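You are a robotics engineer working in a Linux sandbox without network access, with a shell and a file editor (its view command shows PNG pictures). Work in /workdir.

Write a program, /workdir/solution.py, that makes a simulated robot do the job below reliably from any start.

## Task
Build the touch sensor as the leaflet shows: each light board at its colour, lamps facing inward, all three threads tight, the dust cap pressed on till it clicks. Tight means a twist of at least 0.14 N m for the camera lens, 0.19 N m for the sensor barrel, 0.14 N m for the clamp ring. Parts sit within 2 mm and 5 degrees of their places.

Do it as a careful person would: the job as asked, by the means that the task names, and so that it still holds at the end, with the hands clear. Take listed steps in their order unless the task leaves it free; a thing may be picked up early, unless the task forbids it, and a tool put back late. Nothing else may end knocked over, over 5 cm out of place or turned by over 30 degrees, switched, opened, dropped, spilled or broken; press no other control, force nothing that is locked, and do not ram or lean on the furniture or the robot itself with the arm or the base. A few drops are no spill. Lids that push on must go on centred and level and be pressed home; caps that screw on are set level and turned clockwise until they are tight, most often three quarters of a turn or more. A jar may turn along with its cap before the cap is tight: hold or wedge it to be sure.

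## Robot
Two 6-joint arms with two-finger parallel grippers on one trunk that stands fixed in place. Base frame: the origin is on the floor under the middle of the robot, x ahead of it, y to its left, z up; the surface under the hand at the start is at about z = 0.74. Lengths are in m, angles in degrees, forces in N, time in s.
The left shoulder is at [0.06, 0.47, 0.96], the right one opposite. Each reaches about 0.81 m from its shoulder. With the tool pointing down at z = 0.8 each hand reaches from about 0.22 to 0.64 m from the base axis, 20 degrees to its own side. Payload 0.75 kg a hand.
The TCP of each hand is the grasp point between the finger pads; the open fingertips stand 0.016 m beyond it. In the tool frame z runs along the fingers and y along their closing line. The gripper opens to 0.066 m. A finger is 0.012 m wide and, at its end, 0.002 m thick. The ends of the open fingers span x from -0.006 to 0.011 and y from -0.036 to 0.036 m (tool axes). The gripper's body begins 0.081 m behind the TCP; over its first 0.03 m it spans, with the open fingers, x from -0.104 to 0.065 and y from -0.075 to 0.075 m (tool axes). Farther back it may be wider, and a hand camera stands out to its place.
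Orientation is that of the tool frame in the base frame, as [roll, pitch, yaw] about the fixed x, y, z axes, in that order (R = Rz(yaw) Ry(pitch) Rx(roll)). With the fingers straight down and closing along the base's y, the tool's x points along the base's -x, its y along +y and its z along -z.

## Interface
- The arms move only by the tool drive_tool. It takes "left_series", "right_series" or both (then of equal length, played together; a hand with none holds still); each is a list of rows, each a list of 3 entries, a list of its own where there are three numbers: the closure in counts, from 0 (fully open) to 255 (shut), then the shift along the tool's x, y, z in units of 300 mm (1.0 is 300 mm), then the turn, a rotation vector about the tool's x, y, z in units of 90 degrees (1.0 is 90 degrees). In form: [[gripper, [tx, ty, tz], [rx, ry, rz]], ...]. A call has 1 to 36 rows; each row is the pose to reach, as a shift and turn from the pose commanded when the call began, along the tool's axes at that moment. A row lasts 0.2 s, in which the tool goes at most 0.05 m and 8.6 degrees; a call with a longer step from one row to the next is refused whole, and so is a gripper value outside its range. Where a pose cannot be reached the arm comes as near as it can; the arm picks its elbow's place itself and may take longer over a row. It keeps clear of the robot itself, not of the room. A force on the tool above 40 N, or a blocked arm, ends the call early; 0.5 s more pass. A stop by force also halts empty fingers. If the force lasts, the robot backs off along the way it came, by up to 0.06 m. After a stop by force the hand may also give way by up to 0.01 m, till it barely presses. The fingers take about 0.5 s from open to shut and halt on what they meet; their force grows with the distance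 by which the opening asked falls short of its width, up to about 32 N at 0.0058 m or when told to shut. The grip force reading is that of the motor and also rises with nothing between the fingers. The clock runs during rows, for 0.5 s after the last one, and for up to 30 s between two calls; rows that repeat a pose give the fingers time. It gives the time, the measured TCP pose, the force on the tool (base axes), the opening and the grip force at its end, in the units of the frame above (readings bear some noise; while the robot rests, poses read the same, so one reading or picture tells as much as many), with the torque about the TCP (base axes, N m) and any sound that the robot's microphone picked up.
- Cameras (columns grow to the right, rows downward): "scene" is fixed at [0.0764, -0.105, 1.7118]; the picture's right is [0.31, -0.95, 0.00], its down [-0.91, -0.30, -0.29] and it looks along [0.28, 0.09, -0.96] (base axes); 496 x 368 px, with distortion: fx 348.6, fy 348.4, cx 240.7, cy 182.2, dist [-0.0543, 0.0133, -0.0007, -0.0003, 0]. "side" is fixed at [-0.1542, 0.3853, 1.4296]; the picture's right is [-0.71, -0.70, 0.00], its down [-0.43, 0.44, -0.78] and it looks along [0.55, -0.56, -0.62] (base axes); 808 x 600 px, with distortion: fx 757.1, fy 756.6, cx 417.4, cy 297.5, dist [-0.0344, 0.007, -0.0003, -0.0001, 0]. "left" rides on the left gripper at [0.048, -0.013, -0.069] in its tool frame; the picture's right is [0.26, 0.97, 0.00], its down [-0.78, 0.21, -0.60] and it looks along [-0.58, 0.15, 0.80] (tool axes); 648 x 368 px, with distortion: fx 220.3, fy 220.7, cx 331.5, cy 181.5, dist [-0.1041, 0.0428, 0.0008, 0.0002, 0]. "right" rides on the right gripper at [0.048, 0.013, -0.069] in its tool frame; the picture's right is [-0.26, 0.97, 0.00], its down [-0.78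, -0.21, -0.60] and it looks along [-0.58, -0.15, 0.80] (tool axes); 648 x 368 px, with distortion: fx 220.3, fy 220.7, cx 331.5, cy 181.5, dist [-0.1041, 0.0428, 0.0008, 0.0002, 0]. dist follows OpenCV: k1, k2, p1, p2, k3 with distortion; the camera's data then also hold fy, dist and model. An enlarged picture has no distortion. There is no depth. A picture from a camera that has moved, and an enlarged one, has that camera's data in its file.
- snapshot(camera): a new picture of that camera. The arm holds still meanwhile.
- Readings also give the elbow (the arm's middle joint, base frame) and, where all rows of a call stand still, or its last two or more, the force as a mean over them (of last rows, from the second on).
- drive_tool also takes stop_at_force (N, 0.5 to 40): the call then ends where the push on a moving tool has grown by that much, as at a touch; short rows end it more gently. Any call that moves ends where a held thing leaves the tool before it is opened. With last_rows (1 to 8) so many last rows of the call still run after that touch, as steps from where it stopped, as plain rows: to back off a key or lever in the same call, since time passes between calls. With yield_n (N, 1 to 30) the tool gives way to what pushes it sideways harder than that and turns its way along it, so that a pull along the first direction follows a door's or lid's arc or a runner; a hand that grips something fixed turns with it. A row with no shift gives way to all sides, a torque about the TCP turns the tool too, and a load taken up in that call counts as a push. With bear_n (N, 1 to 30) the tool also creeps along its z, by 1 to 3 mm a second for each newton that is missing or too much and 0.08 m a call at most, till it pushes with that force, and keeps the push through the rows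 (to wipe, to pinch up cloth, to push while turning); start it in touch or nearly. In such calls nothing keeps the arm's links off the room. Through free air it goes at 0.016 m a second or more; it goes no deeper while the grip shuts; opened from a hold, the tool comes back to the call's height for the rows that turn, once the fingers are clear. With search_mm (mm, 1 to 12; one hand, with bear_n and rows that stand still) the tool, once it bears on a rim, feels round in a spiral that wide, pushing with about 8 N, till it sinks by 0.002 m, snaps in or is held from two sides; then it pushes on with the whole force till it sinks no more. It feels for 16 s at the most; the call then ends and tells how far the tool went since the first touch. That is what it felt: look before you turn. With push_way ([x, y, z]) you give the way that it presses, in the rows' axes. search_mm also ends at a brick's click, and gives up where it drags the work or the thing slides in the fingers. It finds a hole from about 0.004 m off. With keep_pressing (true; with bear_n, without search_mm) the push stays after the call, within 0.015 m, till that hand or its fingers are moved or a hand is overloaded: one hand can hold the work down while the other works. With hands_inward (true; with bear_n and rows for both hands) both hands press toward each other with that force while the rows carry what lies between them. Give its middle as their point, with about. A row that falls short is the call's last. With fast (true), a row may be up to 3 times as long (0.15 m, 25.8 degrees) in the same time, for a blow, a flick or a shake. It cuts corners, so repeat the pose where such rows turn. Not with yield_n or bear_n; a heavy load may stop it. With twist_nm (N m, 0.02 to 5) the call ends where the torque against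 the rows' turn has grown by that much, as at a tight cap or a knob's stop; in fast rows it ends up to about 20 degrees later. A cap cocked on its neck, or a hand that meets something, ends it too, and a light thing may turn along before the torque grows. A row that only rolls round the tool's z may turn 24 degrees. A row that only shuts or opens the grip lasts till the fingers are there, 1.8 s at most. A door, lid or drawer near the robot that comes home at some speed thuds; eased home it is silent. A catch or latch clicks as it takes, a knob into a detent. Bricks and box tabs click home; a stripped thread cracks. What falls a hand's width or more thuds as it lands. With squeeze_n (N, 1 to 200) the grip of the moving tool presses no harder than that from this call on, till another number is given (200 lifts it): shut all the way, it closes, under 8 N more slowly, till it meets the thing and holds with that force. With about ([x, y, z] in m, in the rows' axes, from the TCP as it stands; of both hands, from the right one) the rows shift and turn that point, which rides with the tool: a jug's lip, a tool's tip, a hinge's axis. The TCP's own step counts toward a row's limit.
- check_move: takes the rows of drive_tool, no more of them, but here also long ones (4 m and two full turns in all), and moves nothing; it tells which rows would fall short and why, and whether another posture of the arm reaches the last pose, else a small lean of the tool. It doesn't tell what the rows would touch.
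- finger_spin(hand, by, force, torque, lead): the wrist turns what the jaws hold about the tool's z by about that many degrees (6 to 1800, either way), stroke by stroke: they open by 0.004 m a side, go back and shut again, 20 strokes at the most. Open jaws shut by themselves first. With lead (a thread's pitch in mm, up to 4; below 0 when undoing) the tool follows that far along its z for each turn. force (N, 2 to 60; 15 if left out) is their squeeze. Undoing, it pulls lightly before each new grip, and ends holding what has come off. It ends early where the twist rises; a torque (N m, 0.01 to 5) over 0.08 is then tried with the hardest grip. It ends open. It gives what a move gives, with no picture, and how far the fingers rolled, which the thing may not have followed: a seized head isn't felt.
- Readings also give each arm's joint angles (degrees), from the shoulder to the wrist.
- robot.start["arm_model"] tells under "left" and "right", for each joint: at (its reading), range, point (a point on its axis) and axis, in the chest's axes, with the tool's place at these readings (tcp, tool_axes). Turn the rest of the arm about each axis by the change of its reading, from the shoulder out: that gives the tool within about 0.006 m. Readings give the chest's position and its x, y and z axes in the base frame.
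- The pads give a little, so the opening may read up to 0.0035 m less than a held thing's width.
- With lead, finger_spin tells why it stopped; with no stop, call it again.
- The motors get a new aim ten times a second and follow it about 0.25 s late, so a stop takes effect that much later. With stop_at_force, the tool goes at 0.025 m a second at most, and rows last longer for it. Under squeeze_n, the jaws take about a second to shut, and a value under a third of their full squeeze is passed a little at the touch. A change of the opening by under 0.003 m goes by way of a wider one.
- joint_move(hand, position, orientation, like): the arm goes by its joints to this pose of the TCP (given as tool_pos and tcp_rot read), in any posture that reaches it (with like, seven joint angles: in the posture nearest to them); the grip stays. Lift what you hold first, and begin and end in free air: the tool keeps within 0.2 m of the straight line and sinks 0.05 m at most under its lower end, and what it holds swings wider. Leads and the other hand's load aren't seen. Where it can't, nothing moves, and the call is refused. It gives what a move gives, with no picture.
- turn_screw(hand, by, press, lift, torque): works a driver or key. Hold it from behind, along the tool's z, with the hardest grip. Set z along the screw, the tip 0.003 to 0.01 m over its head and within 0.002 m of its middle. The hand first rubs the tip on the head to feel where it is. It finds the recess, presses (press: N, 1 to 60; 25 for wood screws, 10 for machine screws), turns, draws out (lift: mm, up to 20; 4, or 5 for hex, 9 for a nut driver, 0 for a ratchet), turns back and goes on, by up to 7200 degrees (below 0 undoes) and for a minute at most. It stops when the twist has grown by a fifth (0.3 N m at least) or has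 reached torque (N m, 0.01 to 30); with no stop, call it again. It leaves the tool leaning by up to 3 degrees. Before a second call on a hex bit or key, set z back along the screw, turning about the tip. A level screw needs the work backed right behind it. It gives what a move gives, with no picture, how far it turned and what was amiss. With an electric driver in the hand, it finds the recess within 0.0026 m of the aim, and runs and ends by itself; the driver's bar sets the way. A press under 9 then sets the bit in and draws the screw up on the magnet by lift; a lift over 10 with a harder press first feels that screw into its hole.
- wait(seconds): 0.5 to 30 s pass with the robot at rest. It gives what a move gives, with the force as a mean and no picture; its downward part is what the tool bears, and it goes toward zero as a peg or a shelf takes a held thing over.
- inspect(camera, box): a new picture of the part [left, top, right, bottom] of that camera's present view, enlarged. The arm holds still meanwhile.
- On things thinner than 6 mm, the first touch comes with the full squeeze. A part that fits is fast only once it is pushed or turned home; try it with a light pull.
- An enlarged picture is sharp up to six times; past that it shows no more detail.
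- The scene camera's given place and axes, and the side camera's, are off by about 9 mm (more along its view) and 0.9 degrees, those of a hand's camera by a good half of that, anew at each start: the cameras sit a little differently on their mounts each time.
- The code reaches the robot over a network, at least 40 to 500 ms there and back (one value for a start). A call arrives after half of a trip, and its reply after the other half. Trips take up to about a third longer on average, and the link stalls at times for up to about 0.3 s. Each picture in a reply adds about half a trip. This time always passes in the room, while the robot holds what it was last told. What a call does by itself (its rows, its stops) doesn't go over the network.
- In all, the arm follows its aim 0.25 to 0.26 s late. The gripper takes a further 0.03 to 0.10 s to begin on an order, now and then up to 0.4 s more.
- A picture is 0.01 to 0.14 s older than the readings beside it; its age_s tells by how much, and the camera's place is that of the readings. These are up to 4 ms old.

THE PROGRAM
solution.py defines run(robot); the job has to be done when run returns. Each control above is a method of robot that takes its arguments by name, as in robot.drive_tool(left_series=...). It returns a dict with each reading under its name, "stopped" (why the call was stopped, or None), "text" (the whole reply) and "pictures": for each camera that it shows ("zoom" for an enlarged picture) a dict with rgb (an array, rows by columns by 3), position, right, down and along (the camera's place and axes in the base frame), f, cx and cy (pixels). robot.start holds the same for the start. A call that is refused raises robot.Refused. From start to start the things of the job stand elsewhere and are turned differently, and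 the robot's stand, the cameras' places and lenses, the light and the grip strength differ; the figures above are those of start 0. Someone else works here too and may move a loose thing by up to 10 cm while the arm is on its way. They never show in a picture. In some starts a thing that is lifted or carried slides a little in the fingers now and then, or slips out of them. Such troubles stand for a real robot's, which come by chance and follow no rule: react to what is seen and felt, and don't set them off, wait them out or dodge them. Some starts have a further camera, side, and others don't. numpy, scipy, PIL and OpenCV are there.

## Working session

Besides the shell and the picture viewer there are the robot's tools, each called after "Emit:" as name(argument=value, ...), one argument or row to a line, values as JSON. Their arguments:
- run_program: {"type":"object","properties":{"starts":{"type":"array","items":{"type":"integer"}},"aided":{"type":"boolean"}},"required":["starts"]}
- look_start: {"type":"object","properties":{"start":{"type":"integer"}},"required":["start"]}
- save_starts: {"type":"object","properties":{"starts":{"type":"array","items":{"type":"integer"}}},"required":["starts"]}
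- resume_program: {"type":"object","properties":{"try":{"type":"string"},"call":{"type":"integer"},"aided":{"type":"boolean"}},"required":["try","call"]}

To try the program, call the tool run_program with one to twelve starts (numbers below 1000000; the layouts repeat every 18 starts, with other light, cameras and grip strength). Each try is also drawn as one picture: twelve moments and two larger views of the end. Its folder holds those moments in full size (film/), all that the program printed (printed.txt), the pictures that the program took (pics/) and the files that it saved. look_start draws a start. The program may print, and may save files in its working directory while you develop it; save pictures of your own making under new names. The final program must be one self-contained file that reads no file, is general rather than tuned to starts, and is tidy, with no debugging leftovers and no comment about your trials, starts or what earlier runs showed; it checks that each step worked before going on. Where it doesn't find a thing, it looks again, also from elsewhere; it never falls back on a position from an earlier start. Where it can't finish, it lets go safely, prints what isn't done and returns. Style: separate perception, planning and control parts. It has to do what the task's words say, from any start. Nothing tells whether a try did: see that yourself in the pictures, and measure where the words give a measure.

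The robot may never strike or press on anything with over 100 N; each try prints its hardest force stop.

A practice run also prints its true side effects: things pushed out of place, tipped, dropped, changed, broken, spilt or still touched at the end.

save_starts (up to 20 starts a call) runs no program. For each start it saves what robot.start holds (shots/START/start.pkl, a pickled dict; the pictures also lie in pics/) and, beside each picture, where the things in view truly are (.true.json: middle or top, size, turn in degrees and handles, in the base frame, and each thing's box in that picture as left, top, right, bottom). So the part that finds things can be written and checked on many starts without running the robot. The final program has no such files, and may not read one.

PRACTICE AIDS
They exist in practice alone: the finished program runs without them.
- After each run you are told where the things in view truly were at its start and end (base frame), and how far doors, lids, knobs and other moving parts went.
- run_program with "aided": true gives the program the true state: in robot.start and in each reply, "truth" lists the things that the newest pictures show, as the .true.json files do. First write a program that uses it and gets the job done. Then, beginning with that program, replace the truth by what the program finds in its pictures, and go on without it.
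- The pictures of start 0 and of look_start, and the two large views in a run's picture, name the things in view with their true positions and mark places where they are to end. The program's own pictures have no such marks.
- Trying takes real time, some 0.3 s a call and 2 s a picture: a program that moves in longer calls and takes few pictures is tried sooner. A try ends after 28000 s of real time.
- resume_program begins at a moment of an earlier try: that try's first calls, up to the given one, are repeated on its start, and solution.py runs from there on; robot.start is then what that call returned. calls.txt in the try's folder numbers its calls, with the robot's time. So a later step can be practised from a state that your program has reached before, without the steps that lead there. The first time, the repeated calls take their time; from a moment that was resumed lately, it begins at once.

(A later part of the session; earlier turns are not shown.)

```bash
cd /workdir; ls; wc -l src/*; for s in 28 34 35; do echo == $s; grep -A14 ^PRESS runs/041_start$s/out.txt | cut -c1-220 | head -60; done
```

```text
dev
old
pics
runs
shots
solution.py
src
start0
v
   154 src/a_geometry.py
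   119 src/b_shapes.py
    79 src/b_shapes2.py
   167 src/c_vision.py
   182 src/c_vision2.py
   178 src/d_kinematics.py
   149 src/e_parts.py
   163 src/f_bench.py
   170 src/h_planning.py
    10 src/head.py
   219 src/k_control.py
   366 src/m_skills.py
   169 src/n_job.py
  2125 total
== 28
PRESS left t 1758
  travel#937 right [ 1.2 -0.   1.7][-0.2 -0.5  0. ] [-30.1 -13.7 112.9   6.5  80.1  -8.3]
  travel#939 left [-1.1  0.9 -0.4][-0.   0.1  0.1] [39.8 44.7 61.8  1.9 44.2 -1.1]
   push 3 [ 1.2 -0.1 -0.4][-0.2 -0.5  0. ] [-2.6  2.6 10.4] 
   push 5 [ 1.2 -0.  -0.4][-0.2 -0.6  0. ] [-4.4  3.6 11.8] 
   push 7 [ 1.3  0.  -0.5][-0.2 -0.6  0. ] [ 14.3 -11.4  18.7] 
   push 9 [ 1.3  0.2 -0.5][-0.2 -0.6  0. ] [ 9.8 -7.9 20.9] 
   push 11 [ 1.3  0.3 -0.5][-0.2 -0.6  0. ] [ 5.8 -6.2 21.5] 
   see#959 base 0.95 38 [-0.1  0.1 -0.1][0.3 0.5 0. ]
   see#960 dust cap 0.77 90 [ 0.4 -0.   1.3][-0.  -0.2 -0. ]
  INSPECT dust cap [ 0.1 -0.4  1.3][-0.2 -0.  -0. ] TRUTH [549.  50.] z [72. 89.] yaw -18.0 tilt 0
  travel#961 left [ 0.6  0.2 -0.7][-0.2 -0.  -0.3] [ 37.8  45.6  54.8   5.7  76.4 -44.7]
   see#962 base 0.92 163 [-0.   0.1 -0.5][0.2 0.1 0. ]
   see#963 dust cap 0.79 91 [ 0.5 -0.1  1.2][-0.1 -0.   0. ]
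  INSPECT dust cap [ 0.1 -0.5  1.2][-0.1  0.1  0. ] TRUTH [549.  50.] z [72. 89.] yaw -18.0 tilt 0
--
PRESS left t 1814
  travel#968 left [-0.8  0.4 -2.4][0.2 0.1 0.1] [39.9 45.4 61.1  1.6 44.4 -0.9]
   push 3 [ 0.3 -1.6  0.2][-0.5 -0.9 -0.2] [-10.3   8.3   8.5] 
   push 5 [ 0.4 -1.5 -0. ][-0.5 -1.  -0.2] [ 5.6 -4.5 14.5] 
   push 7 [ 0.5 -1.6 -0.2][-0.5 -1.1 -0.2] [ 0.   0.5 15.8] 
   push 9 [ 0.5 -1.6 -0.2][-0.5 -1.  -0.2] [ 0.9 -1.9 20.5] 
   push 11 [ 0.5 -1.4 -0.3][-0.5 -1.1 -0.2] [ 2.6 -1.8 23.1] 
   see#987 base 0.92 35 [-0.3 -0.1 -0. ][ 0.3  0.5 -0. ]
   see#988 dust cap 0.80 90 [ 0.4 -0.2  1.3][-0.1 -0.3 -0. ]
  INSPECT dust cap [-0.  -0.4  1.3][-0.3 -0.  -0. ] TRUTH [549.  50.] z [72. 89.] yaw -18.0 tilt 0
  travel#989 left [0.5 0.5 0.1][-0.2 -0.1  0.3] [ 37.8  45.4  55.1   5.6  76.3 -44.1]
   see#990 base 0.92 164 [ 0.2  0.  -0.2][ 0.1  0.1 -0. ]
   see#991 dust cap 0.79 91 [0.6 0.  1.3][-0.1 -0.1  0. ]
  INSPECT dust cap [ 0.2 -0.5  1.3][-0.1  0.1  0. ] TRUTH [549.  50.] z [72. 89.] yaw -18.0 tilt 0
   see#992 base 0.92 165 [ 0.1  0.  -0.3][0.1 0.1 0. ]
--
PRESS left t 1856
  travel#996 left [-0.5 -0.4  0.2][ 0.1 -0.2  0. ] [40.  45.2 61.   1.4 44.4 -0.8]
   push 3 [ 0.5 -1.5 -0.2][-0.3 -0.2  0. ] [ 14.3 -11.6  12.3] 
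   push 5 [ 0.4 -1.4 -0.1][-0.4 -0.1  0. ] [12.1 -9.6 13.4] 
   push 7 [ 0.4 -1.3 -0.2][-0.4 -0.1 -0. ] [ 15.7 -13.8  17.9] 
   push 9 [ 0.4 -1.3 -0.2][-0.3 -0.3 -0. ] [-2.4  2.2 17.8] 
   push 11 [ 0.4 -1.3 -0.4][-0.3 -0.3 -0. ] [ 6.2 -6.4 22. ] 
   see#1013 base 0.94 37 [-0.2  0.  -0. ][ 0.3  0.5 -0. ]
   see#1014 dust cap 0.79 90 [ 0.4 -0.1  1.3][-0.1 -0.2  0. ]
  INSPECT dust cap [ 0.  -0.5  1.3][-0.3  0.1  0. ] TRUTH [549.  50.] z [72. 89.] yaw -18.0 tilt 0
  travel#1015 left [1.  0.4 0.2][-0.1 -0.2 -0.1] [ 37.8  45.5  54.9   5.5  76.3 -44.4]
   see#1016 base 0.92 165 [ 0.2  0.1 -0.2][0.1 0.1 0. ]
   see#1017 dust cap 0.80 91 [0.5 0.1 1.4][-0.1 -0.1  0. ]
  INSPECT dust cap [ 0.2 -0.5  1.4][-0.1  0.1  0. ] TRUTH [549.  50.] z [72. 89.] yaw -18.0 tilt 0
   see#1018 base 0.92 165 [ 0.2  0.1 -0.2][ 0.1  0.1 -0. ]
--
PRESS left t 1895
  travel#1022 left [-0.8  0.2 -1.2][ 0.2  0.2 -0.1] [39.8 45.4 60.7  1.9 44.8 -1.3]
   push 3 [ 2.3 -0.1 -0.3][-0.6 -1.1 -0.1] [-1.4  1.7  8.9] 
   push 5 [ 2.4 -0.2 -0.4][-0.6 -1.2 -0.1] [ 4. -3. 15.] 
   push 7 [ 2.4 -0.  -0.4][-0.7 -1.2 -0.1] [ 3.5 -3.9 18.7] 
   push 9 [ 2.4  0.  -0.3][-0.7 -1.2 -0.1] [ 9.6 -8.6 20.6] 
   push 11 [ 2.4 -0.  -0.3][-0.7 -1.2 -0.1] [ 4.2 -4.8 22.1] 
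   see#1041 base 0.95 43 [-0.1  0.1  0.1][0.2 0.3 0. ]
   see#1042 dust cap 0.77 90 [0.5 0.  1.5][-0.1 -0.3 -0. ]
  INSPECT dust cap [ 0.2 -0.5  1.5][-0.3 -0.  -0. ] TRUTH [549.  50.] z [72. 89.] yaw -18.0 tilt 0
  travel#1043 left [ 0.6  1.3 -0.2][-0.1  0.   0.1] [ 37.7  45.5  55.    5.6  76.4 -44.3]
   see#1044 base 0.93 165 [ 0.1  0.2 -0.3][0.1 0.1 0. ]
== 34
PRESS right t 1676
  travel#762 right [-0.9 -0.8 -1.8][-0.2  0.1  0.1] [50.4 42.1 65.7 -1.2 49.6  2.8]
   push 3 [2.4 1.5 0.2][ 0.7 -0.2 -0.1] [ 5.4  5.2 11.4] 
   push 5 [2.4 1.4 0.2][ 0.5 -0.4 -0.2] [-2.5 -1.9 11. ] 
   push 7 [2.5 1.3 0.2][ 0.6 -0.3 -0.2] [ 2.9  4.2 16.6] 
   push 9 [2.5 1.2 0.2][ 0.6 -0.3 -0.2] [-4.1 -5.4 18.1] 
   push 11 [2.5 1.1 0.2][ 0.6 -0.3 -0.2] [ 4.6  5.6 21.2] 
   see#779 base 0.89 66 [0.1 0.3 0. ][-0.2 -0.2 -0.1]
   see#780 dust cap 0.77 90 [0.2 0.6 1.6][ 0.  -0.1 -0. ]
  INSPECT dust cap [ 0.4 -0.5  1.6][-0.1  0.  -0. ] TRUTH [448.   0.] z [72. 89.] yaw 103.0 tilt 0
  travel#781 right [0.  0.9 0.6][0.1 0.1 0.2] [50.6 46.1 54.  -4.2 78.3 43.6]
   see#782 base 0.90 170 [ 0.2  0.2 -0.1][0.1 0.1 0. ]
   see#783 dust cap 0.74 60 [0.4 0.5 1.4][ 0.3  0.1 -0. ]
  INSPECT dust cap [ 0.3 -0.6  1.4][-0.1 -0.3 -0. ] TRUTH [448.   0.] z [72. 89.] yaw 103.0 tilt 0
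   see#784 base 0.88 171 [ 0.2  0.1 -0.1][ 0.2  0.  -0. ]
--
PRESS right t 1725
  travel#788 right [ 0.1 -1.5 -0.1][-0.3  0.2 -0.2] [50.3 42.3 65.1 -1.2 50.2  3. ]
   push 3 [0.2 1.5 0.1][ 0.4 -0.2  0.4] [-2.2 -2.1  8.6] 
   push 5 [0.2 1.5 0.3][ 0.4 -0.2  0.4] [-7.  -7.  11.3] 
   push 7 [0.3 1.5 0.2][ 0.5 -0.1  0.4] [-2.2 -2.9 14.9] 
   push 9 [0.2 1.3 0.2][ 0.5 -0.   0.4] [-5.2 -6.6 16.3] 
   push 11 [0.4 1.3 0.1][ 0.6 -0.1  0.4] [ 1.5  0.8 21.8] 
   see#807 base 0.88 63 [ 0.1 -0.  -0.1][-0.   0.4  0.1]
   see#808 dust cap 0.78 90 [0.3 0.5 1.5][ 0.  -0.1 -0. ]
  INSPECT dust cap [ 0.3 -0.5  1.5][-0.1  0.  -0. ] TRUTH [448.   0.] z [72. 89.] yaw 103.0 tilt 0
  travel#809 right [-0.7 -0.1  0.5][ 0.1 -0.   0.2] [50.7 45.7 54.7 -4.4 77.8 43.6]
   see#810 base 0.89 169 [0.2 0.4 0.1][0.1 0.1 0. ]
   see#811 dust cap 0.76 60 [0.5 0.7 1.5][ 0.  -0.2  0. ]
  INSPECT dust cap [ 0.4 -0.8  1.5][-0.2  0.1  0. ] TRUTH [448.   0.] z [72. 89.] yaw 103.0 tilt 0
   see#812 base 0.90 170 [0.2 0.4 0.1][0.  0.1 0. ]
--
PRESS right t 1776
  travel#816 right [0.5 0.9 1.5][ 0.2 -0.1 -0. ] [50.4 42.2 65.  -1.2 49.7  3. ]
   push 3 [ 2.   1.1 -0. ][ 0.4 -0.2  0.1] [-3.1 -2.9  7.3] 
   push 5 [ 2.   0.9 -0.1][ 0.3 -0.1  0. ] [ 6.7  7.4 15.2] 
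   push 7 [ 2.   0.8 -0.1][ 0.4 -0.   0.1] [-3.4 -3.6 15.2] 
   push 9 [ 1.9  0.5 -0.1][ 0.6 -0.2  0.1] [ 7.3  8.1 20.6] 
   push 11 [ 1.9  0.4 -0. ][ 0.6 -0.2  0.1] [ 2.  2. 21.] 
   see#834 base 0.89 57 [ 0.1 -0.2 -0.3][0.1 0.6 0.2]
   see#835 dust cap 0.77 90 [0.1 0.3 1.2][-0.  -0.2  0. ]
  INSPECT dust cap [ 0.2 -0.2  1.2][-0.1  0.1  0. ] TRUTH [448.   0.] z [72. 89.] yaw 103.0 tilt 0
  travel#836 right [-0.8  0.1  1.1][ 0.1 -0.2 -0.1] [50.8 45.6 54.8 -4.6 77.7 44.1]
   see#837 base 0.88 171 [ 0.2  0.1 -0.2][ 0.1  0.1 -0. ]
   see#838 dust cap 0.76 60 [0.5 0.5 1.2][ 0.1 -0.2 -0. ]
  INSPECT dust cap [ 0.2 -0.6  1.2][-0.2  0.  -0. ] TRUTH [448.   0.] z [72. 89.] yaw 103.0 tilt 0
   see#839 base 0.88 174 [ 0.1  0.  -0.2][ 0.1  0.  -0. ]
--
PRESS right t 1824
  travel#843 right [ 1.  -0.2  0.3][-0.2  0.  -0. ] [50.3 42.4 64.9 -1.3 50.1  2.9]
   push 3 [0.4 1.  0.3][ 0.7 -0.7  0. ] [-4.8 -6.1  8.8] 
   push 5 [0.4 1.  0.3][ 0.8 -0.6  0.1] [-2.8 -3.4 12.6] 
   push 7 [0.5 0.9 0.2][ 0.9 -0.5  0.1] [ 4.5  5.8 16.9] 
   push 9 [0.4 0.7 0.4][ 0.9 -0.5  0. ] [ 3.5  2.8 19. ] 
   push 11 [0.5 0.7 0.4][ 0.7 -0.6  0.1] [ 4.   5.1 22.1] 
   see#863 base 0.88 62 [ 0.1 -0.2  0. ][-0.1  0.3  0. ]
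   see#864 dust cap 0.78 90 [0.3 0.2 1.6][-0.  -0.1  0. ]
  INSPECT dust cap [ 0.1 -0.4  1.6][-0.1  0.1  0. ] TRUTH [448.   0.] z [72. 89.] yaw 103.0 tilt 0
  travel#865 right [-1.7 -0.3 -0.3][-0.   0.1 -0.1] [50.7 45.8 54.8 -4.4 77.9 44. ]
   see#866 base 0.89 173 [ 0.  -0.1 -0.1][ 0.1  0.1 -0. ]
== 35
PRESS right t 1314
  travel#742 right [-0.2  0.2 -1.1][-0.2 -0.  -0.1] [51.2 40.8 67.9 -1.6 46.   1.3]
   push 3 [ 1.8  2.6 -0.1][ 0.7 -0.3  0.1] [10.9 12.8 14.7] 
   push 5 [ 1.8  2.5 -0.1][ 0.7 -0.3  0.1] [ 5.   6.  14.3] 
   push 7 [ 1.8  2.4 -0.2][ 0.7 -0.2  0.1] [ 0.1 -0.3 16.6] 
   push 9 [ 1.8  2.3 -0.2][ 0.7 -0.2  0.1] [-0.9 -2.6 18.1] 
   push 11 [ 1.9  2.4 -0.4][ 0.7 -0.3  0.1] [ 9.8  9.9 25.2] 
   see#762 base 0.86 58 [ 0.1 -0.4 -0.1][0.2 0.5 0.2]
   see#763 dust cap 0.68 89 [ 0.1 -0.4  1.2][ 0.4 -0.4 -0. ]
  INSPECT dust cap [-0.4  0.   1.2][-0.5 -0.3 -0. ] TRUTH [448.   0.] z [72. 89.] yaw 174.0 tilt 0
  travel#764 right [-0.1  0.3  1.6][-0.  -0.1 -0.2] [51.3 45.9 54.  -4.4 75.8 41.2]
   see#765 base 0.80 173 [ 0.1 -0.   0. ][ 0.2 -0.1 -0. ]
   see#766 dust cap 0.70 69 [ 0.1 -0.3  1.4][ 0.3 -0.4 -0. ]
  INSPECT dust cap [-0.3  0.   1.4][-0.5 -0.1 -0. ] TRUTH [448.   0.] z [72. 89.] yaw 174.0 tilt 0
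   see#767 base 0.80 174 [ 0.1 -0.1 -0. ][ 0.2 -0.1 -0. ]
--
PRESS right t 1355
  travel#771 right [-0.1  0.3 -1.5][0.1 0.2 0. ] [51.  40.8 68.  -1.  45.9  0.8]
   push 3 [1.4 1.5 0.1][ 1.9 -1.3 -0.3] [12.1 13.8 12.9] 
   push 5 [ 1.5  1.4 -0. ][ 1.9 -1.3 -0.3] [10.7 13.  16.1] 
   push 7 [ 1.3  1.3 -0. ][ 1.9 -1.2 -0.3] [-0.6 -0.1 15.7] 
   push 9 [ 1.3  1.3 -0.1][ 1.9 -1.2 -0.3] [-1.9 -3.  18.6] 
   push 11 [ 1.5  1.4 -0.2][ 1.9 -1.4 -0.3] [15.1 17.  25.7] 
   see#793 base 0.87 58 [ 0.  -0.3  0.3][0.4 0.6 0.3]
   see#794 dust cap 0.68 89 [-0.1 -0.4  1.6][ 0.3 -0.5 -0. ]
  INSPECT dust cap [-0.3  0.2  1.6][-0.5 -0.1 -0. ] TRUTH [448.   0.] z [72. 89.] yaw 174.0 tilt 0
  travel#795 right [-0.1  0.8  2. ][ 0.  -0.2  0.2] [51.4 45.9 54.  -4.4 75.7 40.9]
   see#796 base 0.81 173 [ 0.1 -0.1 -0.2][ 0.2 -0.1 -0. ]
   see#797 dust cap 0.68 70 [ 0.1 -0.4  1.2][ 0.2 -0.5 -0. ]
  INSPECT dust cap [-0.4  0.1  1.2][-0.5 -0.1 -0. ] TRUTH [448.   0.] z [72. 89.] yaw 174.0 tilt 0
   see#798 base 0.80 173 [ 0.1 -0.1 -0.2][ 0.3 -0.2 -0. ]
--
PRESS right t 1397
  travel#802 right [ 0.1 -0.3 -1.1][-0.   0.1 -0.3] [51.1 40.7 68.1 -1.4 45.8  1.3]
   push 3 [0.3 1.5 0. ][ 0.6 -0.5 -0. ] [ 5.7  7.8 14.2] 
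   push 5 [ 0.3  1.4 -0.1][ 0.7 -0.5 -0. ] [ 4.5  3.3 14.7] 
   push 7 [ 0.3  1.3 -0.1][ 0.7 -0.6 -0.1] [ 0.9  0.9 18.2] 
   push 9 [ 0.7  1.2 -0.1][ 0.8 -0.6 -0.1] [11.  13.5 24.3] 
   push 11 [ 0.5  1.2 -0.1][ 0.9 -0.4 -0.1] [ 5.   7.2 26.1] 
   see#820 base 0.87 56 [ 0.3 -0.2  0. ][0.4 0.7 0.4]
   see#821 dust cap 0.66 90 [ 0.2 -0.2  1.5][ 0.  -0.5  0. ]
  INSPECT dust cap [-0.2 -0.2  1.5][-0.4  0.1  0. ] TRUTH [448.   0.] z [72. 89.] yaw 174.0 tilt 0
  travel#822 right [-0.8  1.1  0.8][-0.  -0.   0.1] [51.4 46.1 53.8 -4.3 75.8 41. ]
   see#823 base 0.82 173 [ 0.2  0.1 -0. ][ 0.1 -0.  -0. ]
   see#824 dust cap 0.68 67 [ 0.3 -0.2  1.3][ 0.3 -0.5 -0. ]
  INSPECT dust cap [-0.3 -0.2  1.3][-0.5 -0.1 -0. ] TRUTH [448.   0.] z [72. 89.] yaw 174.0 tilt 0
   see#825 base 0.80 173 [ 0.2  0.  -0. ][ 0.2 -0.1 -0. ]
--
PRESS right t 1435
  travel#829 right [-0.5  0.1 -1.3][-0.1  0.   0. ] [51.1 40.7 68.1 -1.4 45.9  1. ]
   push 3 [ 0.7  2.  -0.2][ 0.9 -0.5 -0. ] [11.3 13.3 15. ] 
   push 5 [ 0.6  1.9 -0.2][ 0.9 -0.5 -0. ] [ 7.7  7.9 15.1] 
   push 7 [ 0.5  1.9 -0.3][ 0.9 -0.5 -0. ] [-1.  -1.5 15.4] 
   push 9 [ 0.6  1.9 -0.4][ 0.9 -0.5 -0. ] [-0.9 -3.9 18.8] 
   push 11 [ 0.6  2.  -0.5][ 0.9 -0.7 -0. ] [ 8.4  7.3 25. ] 
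   see#849 base 0.86 59 [ 0.  -0.1  0. ][-0.   0.4  0.1]
   see#850 dust cap 0.67 89 [-0.  -0.1  1.4][ 0.3 -0.4 -0. ]
  INSPECT dust cap [-0.   0.1  1.4][-0.5 -0.1 -0. ] TRUTH [448.   0.] z [72. 89.] yaw 174.0 tilt 0
  travel#851 right [-0.2  0.2  1.1][ 0.3 -0.2 -0.2] [51.2 45.6 54.7 -4.2 75.1 41.2]
   see#852 base 0.80 175 [-0.3 -0.1 -0.3][ 0.2 -0.1  0. ]
```

```bash
cd /workdir; cat src/n_job.py
```

```text
# ======================================================================
# The job
# ======================================================================
MOST_TROUBLES = 8


class Job:
    """Builds the sensor in the leaflet's order, with one arm at work and the other parked."""

    def __init__(self, robot):
        self.robot = robot
        self.bench = Bench()
        self.arms = {side: Arm(robot, side, self.bench) for side in ("left", "right")}
        self.in_use = None
        self.failed_picks = {part: [] for part in PARTS}
        self.screwings = {}
        self.steps = []
        for part in PARTS:
            if part is SENSOR_BARREL:
                self.steps.append(("check the light boards", self.check_boards))
            self.steps.append((f"place the {part.name}", partial(self.place, part)))
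            if part.thread:
                self.steps.append((f"tighten the {part.name}", partial(self.tighten, part)))
        self.steps.append((f"press the {DUST_CAP.name} on", partial(self.press, DUST_CAP)))

    def use(self, side):
        if side != self.in_use:
            if self.in_use:
                self.arms[self.in_use].park()
            if side:
                self.arms[side].wake()
        self.in_use = side
        return self.arms.get(side)

    def reaches(self, without):
        return {side: arm.reach(without) for side, arm in self.arms.items()}

    def overviews(self):
        yield Overview(table_tiles(self.robot, "scene"))
        for number in range(2):
            for arm in self.arms.values():
                yield arm.overview(arm.lookouts[number])

    def survey(self, part):
        """Look the table over with both arms away, from more places till the part is found; tells whether it is."""
        self.use(None)
        self.bench.forget_loose_things()
        for overview in self.overviews():
            self.bench.take_in(overview)
            if part in self.bench.places:
                return True
        return False

    def prepare(self):
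        for arm in self.arms.values():
            arm.hand.swing(arm.parking)
        self.survey(PARTS[0])
        if self.bench.to_robot is None:
            raise Trouble("the base is not found")
        for side in self.arms:
            self.use(side).calibrate()

    def is_seated(self, part, height, most_rise=1.8 * MM):
        """Look at a part's seat with the arm in use, or else with the nearer one."""
        nearer = min(self.arms, key=lambda side: norm(self.arms[side].hand.model.shoulder))
        swings = (None,) * bool(self.in_use) + (-40, 40, 0)
        self.bench.places.setdefault(part, part.seated_at(height))
        return self.use(self.in_use or nearer).finds_seated(part, height, most_rise, swings)

    def place(self, part):
        if part not in self.bench.places and not self.survey(part):
            if self.is_seated(part, part.rest):
                return
            if part not in self.bench.places:
                raise Trouble(f"the {part.name} is not found")
        transfer = best_transfer(self.reaches(part), part, self.bench.places[part], self.failed_picks[part])
        print("PLACE", part.name, describe(transfer, part), "t %.0f" % self.robot.t)  #D
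        self.failed_picks[part].append(transfer.pick)
        if transfer.cost > NO_WAY:
            self.bench.missed(part)
            raise Trouble(f"no hand can take the {part.name} to its place")
        arm = self.use(transfer.side)
        arm.pick(part, transfer)
        self.screwings.pop(part, None)
        for each in self.arms.values():
            each.hand.snaps = 0
        arm.insert()
        if part.thread:
            arm.start_thread()
        if part.lean:
            arm.set_lean()
        arm.let_go()
        if not self.is_seated(part, part.rest):
            raise Trouble(f"the {part.name} is not on its seat")

    def check_boards(self):
        """Look at all the boards again, since setting one may tip another, and set anew those that lean."""
        for _ in range(len(BOARDS) + 1):
            if self.in_use:
                self.arms[self.in_use].look_down(UP * 47 * MM, 0)
            leaning = next((board for board in BOARDS.values() if not self.is_seated(board, board.rest)), None)
            if leaning is None:
                return
            self.place(leaning)
        raise Trouble("the light boards do not stay upright")

    def tighten(self, part):
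        if part not in self.bench.places or (part in self.screwings
                                             and not self.is_seated(part, self.screwings[part].height, 3.5 * MM)):
            self.place(part)
        if part not in self.screwings:
            turning = best_turning(self.reaches(part), part, self.in_use)
            self.screwings[part] = Screwing(self.arms[turning.side], part, turning)
            print("SCREW", part.name, turning.side, "lean %.0f sweep %.0f" % (np.arcsin(-turning.grip[2, 0]) / DEG, turning.sweep / DEG), "t %.0f" % self.robot.t)  #D
        self.use(self.screwings[part].turning.side)
        self.screwings[part].run()
        if not self.is_seated(part, part.seat[2, 3]):
            raise Trouble(f"the {part.name} is not down on its seat")

    def press(self, part):
        if part not in self.bench.places:
            self.place(part)
        side, pose = best_press(self.reaches(part), apply(self.bench.places[part], UP * part.height))
        print("PRESS", side, "t %.0f" % self.robot.t)  #D
        self.use(side).press(pose)
        if self.is_seated(part, part.seat[2, 3], 1 * MM) and any(arm.hand.snaps for arm in self.arms.values()):
            return
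        if not self.is_seated(part, part.rest):
            self.place(part)
        raise Trouble(f"the {part.name} has not clicked home")

    def free_hand(self):
        for _ in range(2):
            try:
                if self.in_use:
                    self.arms[self.in_use].put_back()
                return
            except Trouble as trouble:
                print("While letting go:", trouble)

    def attempt(self, step):
        for tries_left in reversed(range(MOST_TROUBLES)):
            try:
                return step()
            except Trouble as trouble:
                if not tries_left:
                    raise
                print(f"Trying again: {trouble}.")
                self.free_hand()

    def build(self):
        while self.steps:
            keep(self)  #D
            self.attempt(self.steps[0][1])
            self.steps.pop(0)


def run(robot):
    job = Job(robot)
    try:
        job.prepare()
        job.build()
        job.use(None)
        print("The touch sensor is built.")
    except (Trouble, robot.Refused) as trouble:
        print(f"Giving up: {trouble}.")
        print("Not done:", "; ".join(name for name, _ in job.steps) or "park the arms")
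        job.free_hand()
        job.use(None)
```

```bash
cd /workdir; cat src/m_skills.py
```

```text
# ======================================================================
# Control: skills of one arm
# ======================================================================
PICK_SQUEEZE = 20
FIRST_TURN = 30 * DEG


class Trouble(Exception):
    """A step did not work; another try may."""


class Arm:
    """One arm with its hand, its camera and what it carries."""

    def __init__(self, robot, side, bench):
        self.hand = Hand(robot, side)
        self.eye = Eye(self.hand, bench)
        self.bench = bench
        self.load = None
        outward = 1 if side == "left" else -1
        self.parking = frame((0.3, 0.6 * outward, 1.02), leaning(20 * DEG * outward, 0))
        self.lookouts = [frame((0.38, y * outward, 1.0), leaning(0, -15 * DEG)) for y in (0.1, 0.25)]

    def reach(self, without=None):
        return Reach(self.hand.model, self.bench.obstacles(without))

    def check_load(self):
        if self.load and self.hand.width < 0.55 * self.load.transfer.hold.width:
            part, self.load = self.load.part, None
            raise Trouble(f"the {part.name} is not in the fingers")

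    def travel(self, goal):
        hand = self.hand
        for _ in range(3):
            if hand.usual_play is not None:
                hand.glide([shifted(hand.pose, UP * max(0.02, 0.1 - hand.pose[2, 3]))])
                hand.swing(hand.chain.pose(hand.angles - hand.usual_play.mean(axis=0)))
            stopped = hand.sweep(self.reach().route(hand.pose, goal, hand.width if self.load else FULL_OPENING, self.load))
            print("  travel#%d" % hand.robot.n, hand.side, dm(difference(hand.pose, goal)), f1(hand.angles / DEG))  #D
            self.check_load()
            if not stopped:
                return
        raise Trouble("the arm is stopped on its way: " + stopped)

    def wake(self):
        """Order the parked arm anew, since a stop of the other arm resets its orders too."""
        self.hand.swing(self.parking)

    def park(self):
        self.travel(self.hand.model.robot_pose @ self.parking @ FINGERTIPS)

    def overview(self, lookout):
        """The table as this hand's camera sees it from a pose in the robot's frame."""
        self.hand.swing(lookout)
        view = enlarged(self.hand.robot, self.hand.side)
        if self.hand.model:
            view.pose = self.bench.to_robot @ self.hand.model.camera(self.hand.angles)
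        self.hand.swing(self.parking)
        return Overview([view])

    def calibrate(self):
        """Learn where the hand and its camera truly are, from views of the base and of the fingers."""
        hand = self.hand
        hand.model = ArmModel(hand.chain, hand.robot.start, inverse(self.bench.to_robot))
        sightings = 0
        for number, view in enumerate(STUDY_VIEWS * 2):
            pose = self.reach().viewpoint(UP * 15 * MM, *view)
            if number == 0:
                self.travel(pose)
            else:
                hand.glide([pose])
            sightings += self.eye.study_base()
            if sightings == len(STUDY_VIEWS):
                break
        for width in (40 * MM, 20 * MM):
            hand.grip(width)
            self.eye.study_fingers()
        print(hand.side, "errors", f1(hand.model.errors / np.r_[[DEG] * 6, [MM] * 3, [DEG] * 3, [MM] * 3, [DEG] * 3]))  #D
        if sightings < 5:
            raise Trouble(f"the {hand.side} hand's camera does not make out the base")

    def locate(self, part):
        """Measure a loose part's pose from where the hand is, first roughly and then closely."""
        pose = self.bench.places[part]
        for doubt in (3 * MM + 0.012 * norm(pose[:2, 3]), 1 * MM):
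            pose = self.eye.standing(part, pose, doubt)
            if pose is None:
                self.bench.missed(part)
                raise Trouble(f"the {part.name} is not where it was")
            self.bench.places[part] = pose
        return pose

    def reach_down(self, goal, rise):
        """Bring the open fingers down to a pose from that far above it."""
        self.hand.glide([shifted(goal, UP * 0.7 * rise), shifted(goal, UP * 4 * MM)], pace=6 * MM)
        self.hand.line_up(shifted(goal, UP * 4 * MM))
        if self.hand.lower(goal) > 2 * MM:
            raise Trouble("the fingers are held up on their way down")

    def pick(self, part, transfer):
        hand, hold = self.hand, transfer.hold
        grip = inverse(self.bench.places[part]) @ transfer.pick
        rise = part.height - grip[2, 3] + 20 * MM
        hand.closure = 0
        self.travel(shifted(transfer.pick, UP * rise))
        place = self.bench.places[part] if on_base(self.bench.places[part]) else self.locate(part)
        hand.grip(hold.opening(FINGER_GAP))
        self.reach_down(place @ grip, rise)
        print("  at grip", dm(difference(inverse(place) @ hand.pose, grip)))  #D
        hand.grip(0, squeeze_n=PICK_SQUEEZE)
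        print("  gripped %.1f" % (hand.width / MM), hand.reading[hand.side + "_gripper_force"])  #D
        if abs(hand.width - hold.width) > 1.5 * MM + 0.06 * hold.width:
            if on_base(place):
                self.bench.missed(part)
            raise Trouble(f"the fingers did not close on the {part.name}")
        held = inverse(hand.pose) @ place
        held[1, 3] -= apply(held, UP * grip[2, 3])[1]
        self.load = Load(part, held, transfer, self.bench.places.pop(part))
        hand.glide([shifted(hand.pose, UP * 22 * MM)], pace=5 * MM)
        self.check_load()

    def holding_at(self, height, aside=np.zeros(3)):
        """The hand's pose that has the load over its seat, with its foot at that height."""
        load = self.load
        pose = load.part.turned_like(load.part.seated_at(height), load.transfer.place @ load.held)
        return pitched(shifted(pose, aside), load.part.lean) @ inverse(load.held)

    @property
    def load_pose(self):
        return self.hand.pose @ self.load.held

    def gauge_load(self):
        """Measure how the load lies in the fingers."""
        self.check_load()
        held = self.eye.in_fingers(self.load)
        if held is not None:
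            self.load.held = held
        return held is not None

    def sink_to(self, heights, pace, aside):
        """Lower the load through these heights; tells whether it came near the last one."""
        self.hand.glide([self.holding_at(height, aside) for height in heights], pace=pace)
        self.check_load()
        print("   sunk#%d to %.1f" % (self.hand.robot.n, heights[-1] / MM), dm(difference(self.hand.pose @ self.load.held, self.holding_at(0) @ self.load.held)))  #D
        return self.load_pose[2, 3] < heights[-1] + 4 * MM

    def enter(self, depth, aside):
        """Feed the load through its mouth and down to that depth; tells whether it got there upright."""
        hand, mouth = self.hand, self.load.part.mouth
        hand.line_up(self.holding_at(mouth + 4 * MM, aside))
        inside = max(mouth - 3.5 * MM, depth)
        print("   lined up#%d" % hand.robot.n, dm(difference(hand.pose, self.holding_at(mouth, aside))))  #D
        if hand.lower(self.holding_at(inside, aside)) > (mouth - inside) / 2:
            return False
        print("   inside#%d" % hand.robot.n, dm(difference(hand.pose, self.holding_at(inside))))  #D
        if self.load_pose[2, 3] > depth + 3 * MM:
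            self.sink_to([depth + 1.5 * MM], 1.2 * MM, aside)
        if inside > depth and hand.lower(self.holding_at(depth)) > 2 * MM:
            return False
        self.gauge_load()
        print("   entered#%d" % hand.robot.n, dm(difference(hand.pose, self.holding_at(depth))))  #D
        return self.load_pose[2, 3] < depth + 3 * MM and tilt_of(self.load_pose) < self.load.part.lean + 4.5 * DEG

    def insert(self):
        """Bring the load to its seat and lower it in, trying again where it meets a rim."""
        hand, part = self.hand, self.load.part
        outward = unit(part.seat[:3, 3] * [1, 1, 0])
        top = max(block.pose[2, 3] + block.top for block in self.bench.blocks() if on_base(block.pose))
        self.travel(self.holding_at(top + 20 * MM, outward * 2 * MM))
        hand.glide([self.holding_at(top + 10 * MM, outward * 2 * MM)], pace=5 * MM)
        self.eye.study_base(self.load)
        for attempt in range(10):
            if not self.gauge_load() and not self.gauge_load():
                raise Trouble(f"the {part.name} is not seen in the fingers")
            if not self.reach().reaches(self.holding_at(part.mouth)):
                raise Trouble(f"the {part.name} has swung too far in the fingers")
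            aside = level(2.4 * attempt) * 0.7 * MM * (attempt > 1)
            past_others = (self.load_pose[2, 3] < top or top < part.mouth + 8 * MM
                           or self.sink_to([top + 4 * MM, top - 5 * MM], 3 * MM, aside + outward * 1.5 * MM))
            if (past_others and self.sink_to([part.mouth + 8 * MM, part.mouth + 4.5 * MM], 3 * MM, aside)
                    and self.enter(part.rest + self.load.transfer.drop, aside)):
                return
            hand.glide([self.holding_at(max(self.load_pose[2, 3], part.mouth) + 10 * MM)], pace=3 * MM)
        raise Trouble(f"the {part.name} does not go into its place")

    def set_lean(self):
        """Give a board that is in its slot the slight outward lean from which it settles upright."""
        part = self.load.part
        for _ in range(3):
            miss = part.lean - rotation_vector((inverse(part.seat) @ self.load_pose)[:3, :3])[1]
            goal = pitched(self.load_pose, miss) @ inverse(self.load.held)
            print("   straighten", dm(difference(inverse(self.load.part.seat) @ self.load_pose, np.eye(4))))  #D
            if abs(miss) < 1.1 * DEG or not self.reach().reaches(goal):
                return
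            self.hand.glide([goal], pace=1.2 * MM)
            if not self.gauge_load():
                return

    def withdraw(self, opening):
        """Open the fingers and lift them over whatever they held."""
        hand = self.hand
        if hand.closure == 255:
            hand.relax()
            hand.grip(opening)
        tops = [block.pose[2, 3] + block.top for block in self.bench.blocks() if block.distance(hand.pose[:3, 3]) < 0.03]
        hand.glide([shifted(hand.pose, UP * max(max(tops, default=0) + 18 * MM - hand.pose[2, 3], 5 * MM))], pace=5 * MM)
        hand.grip(FULL_OPENING)

    def let_go(self):
        load = self.load
        self.bench.places[load.part] = shifted(self.load_pose, -UP * load.transfer.drop * on_base(self.load_pose))
        self.load = None
        self.withdraw(load.transfer.hold.opening())

    def put_back(self):
        """Free the hand: a load goes back to where it came from."""
        if self.load is None:
            self.withdraw(min(self.hand.width + 2 * FINGER_GAP, FULL_OPENING))
            return
        goal = self.load.origin @ inverse(self.load.held)
        self.travel(shifted(goal, UP * 25 * MM))
        self.hand.glide([shifted(goal, UP * 12 * MM), shifted(goal, UP * 2 * MM)], pace=2 * MM)
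        self.hand.lower(goal)
        self.let_go()

    def look_down(self, target, swing):
        self.travel(self.reach().viewpoint(target, swing, 5, target[2] / MM + 30, 15))

    def finds_seated(self, part, height, most_rise, swings):
        """Tells whether a part stands on its seat at that height; where it seems not to, two views must agree."""
        goal = part.turned_like(part.seated_at(height), self.bench.places[part])
        middle, verdicts = UP * part.height / 2, []
        for swing in swings:
            if swing is not None:
                self.look_down(UP * (height + part.height), swing)
            self.eye.study_base()
            pose = self.eye.seated(part, goal)
            if pose is not None:
                self.bench.places[part] = shifted(pose, UP * max(height - pose[2, 3], 0))
                print("  INSPECT", part.name, dm(difference(inverse(goal) @ pose, np.eye(4))), truth(self, part))  #D
                miss = apply(pose, middle) - apply(goal, middle)
                verdicts.append(norm(miss[:2]) < 2 * MM and abs(miss[2]) < most_rise and tilt_of(pose) < part.most_tilt)
                if verdicts == [True] or verdicts.count(verdicts[-1]) == 2:
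                    break
        if not verdicts:
            self.bench.missed(part)
        return verdicts[-1:] == [True]

    def start_thread(self):
        """Give the load its first clockwise turn, so that its thread takes."""
        pose = self.holding_at(self.load.part.rest - 1 * MM)
        self.hand.glide([yawed(-angle) @ pose for angle in np.linspace(0, FIRST_TURN, 11)[1:]], pace=12 * MM)
        self.check_load()

    def press(self, pose):
        """Bear down with shut fingers at a pose, harder and harder, till just past a snap."""
        hand = self.hand
        self.travel(shifted(pose, UP * 25 * MM))
        hand.grip(0, squeeze_n=PICK_SQUEEZE)
        self.reach_down(pose, 25 * MM)
        hand.lower(shifted(pose, -UP * 2 * MM))
        touch, snaps = hand.angles, hand.snaps
        for force in (3, 5, 7, 9, 11):
            snapped = hand.snaps > snaps
            if hand.push(touch, force, 5) or snapped:
                break
            print("   push", force, dm(difference(hand.pose, pose)), f1(hand.reading[hand.side + "_wrist_force"]), said(hand))  #D
        hand.push(touch, 0, 10)
        hand.glide([shifted(pose, UP * 25 * MM)], pace=5 * MM)
        hand.grip(FULL_OPENING)


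class Screwing:
    """Screws a part down in strokes. The grip is the clutch: it slips at a twist set by its squeeze."""

    FINAL_STROKE = 45 * DEG
    PROOF_STEP, IDLE_STEPS, PROOF_STEPS = 1.5 * DEG, 5, 14

    def __init__(self, arm, part, turning):
        self.arm = arm
        self.hand = arm.hand
        self.part = part
        self.turning = turning
        self.angle = 0.0
        self.turned = FIRST_TURN

    @property
    def height(self):
        return np.interp(self.turned, [0, self.part.thread.turning], [self.part.rest, self.part.seat[2, 3]])

    def pose(self, angle, lift):
        return yawed(-angle, UP * (self.height + lift)) @ self.turning.grip

    def sweep_to(self, angle, lift):
        count = int(abs(angle - self.angle) / (4 * DEG)) + 1
        self.hand.glide([self.pose(a, lift) for a in np.linspace(self.angle, angle, count + 1)[1:]], pace=27 * MM)
        self.angle = angle

    def go_back(self, by):
        """Bring the open fingers beside the part, that far before the end of the sweep."""
        hand, start = self.hand, max(self.turning.sweep - by, 0)
        if start != self.angle:
            self.sweep_to(start, 2.5 * MM)
        if norm(difference(self.pose(start, 0), hand.pose)[:2]) > 1.5 * MM:
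            hand.line_up(self.pose(start, 2.5 * MM))
        if hand.lower(self.pose(start, 0)) > 1.5 * MM:
            raise Trouble(f"the fingers do not get down beside the {self.part.name}")
        print("   regrip", dm(difference(self.hand.pose, self.pose(start, 0))))  #D

    def check_grip(self):
        width = self.part.holds[0].width
        if abs(self.hand.width - width) > 3 * MM + 0.06 * width:
            raise Trouble(f"the fingers have lost the {self.part.name}")

    def grip(self, squeeze):
        self.hand.grip(0, squeeze_n=squeeze)
        self.check_grip()

    def release(self):
        self.check_grip()
        self.hand.relax()
        self.hand.grip(self.part.holds[0].opening())

    def stroke(self, by, squeeze):
        """Go back open, grip, turn on by that much and open again."""
        self.go_back(by)
        self.grip(squeeze)
        self.turned += self.turning.sweep - self.angle
        self.sweep_to(self.turning.sweep, -1 * MM)
        print("   stroke#%d %.0f twist %.2f w %.1f" % (self.hand.robot.n, self.turned / DEG, self.hand.twist, self.hand.width / MM), dm(difference(self.hand.pose, self.pose(self.angle, 0))), said(self.hand))  #D
        self.release()

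    def twists(self, count):
        """Wind the arm on in small steps and give the twist read after each."""
        for _ in range(count):
            self.hand.wind(self.PROOF_STEP)
            self.angle += self.PROOF_STEP
            print("   wound %.2f" % self.hand.twist, dm(difference(self.hand.pose, self.pose(self.angle, 0))))  #D
            yield self.hand.twist

    def is_tight(self):
        """Tells whether the part bears well over its twist; steps with open fingers show the joints' friction."""
        self.go_back((self.IDLE_STEPS + self.PROOF_STEPS) * self.PROOF_STEP)
        friction = np.mean(list(self.twists(self.IDLE_STEPS))[2:])
        self.grip(self.part.thread.proof_squeeze)
        tight = any(twist - friction > 1.35 * self.part.thread.torque for twist in self.twists(self.PROOF_STEPS))
        print("   PROOF", self.part.name, tight, "friction %.2f" % friction, "twist %.2f" % self.hand.twist)  #D
        self.release()
        return tight

    def run(self):
        thread, hold = self.part.thread, self.part.holds[0]
        rise = self.part.height - self.turning.grip[2, 3] + 18 * MM
        self.angle = 0.0
        self.arm.travel(self.pose(0, rise))
        self.arm.eye.study_base()
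        self.hand.grip(hold.opening())
        self.arm.reach_down(self.pose(0, 0), rise)
        while self.turned < thread.turning:
            self.stroke(thread.turning + self.FINAL_STROKE - self.turned, thread.running_squeeze)
        for _ in range(6):
            self.stroke(self.FINAL_STROKE, thread.final_squeeze)
            if self.is_tight():
                self.arm.withdraw(hold.opening())
                return
        raise Trouble(f"the {self.part.name} does not get tight")
```

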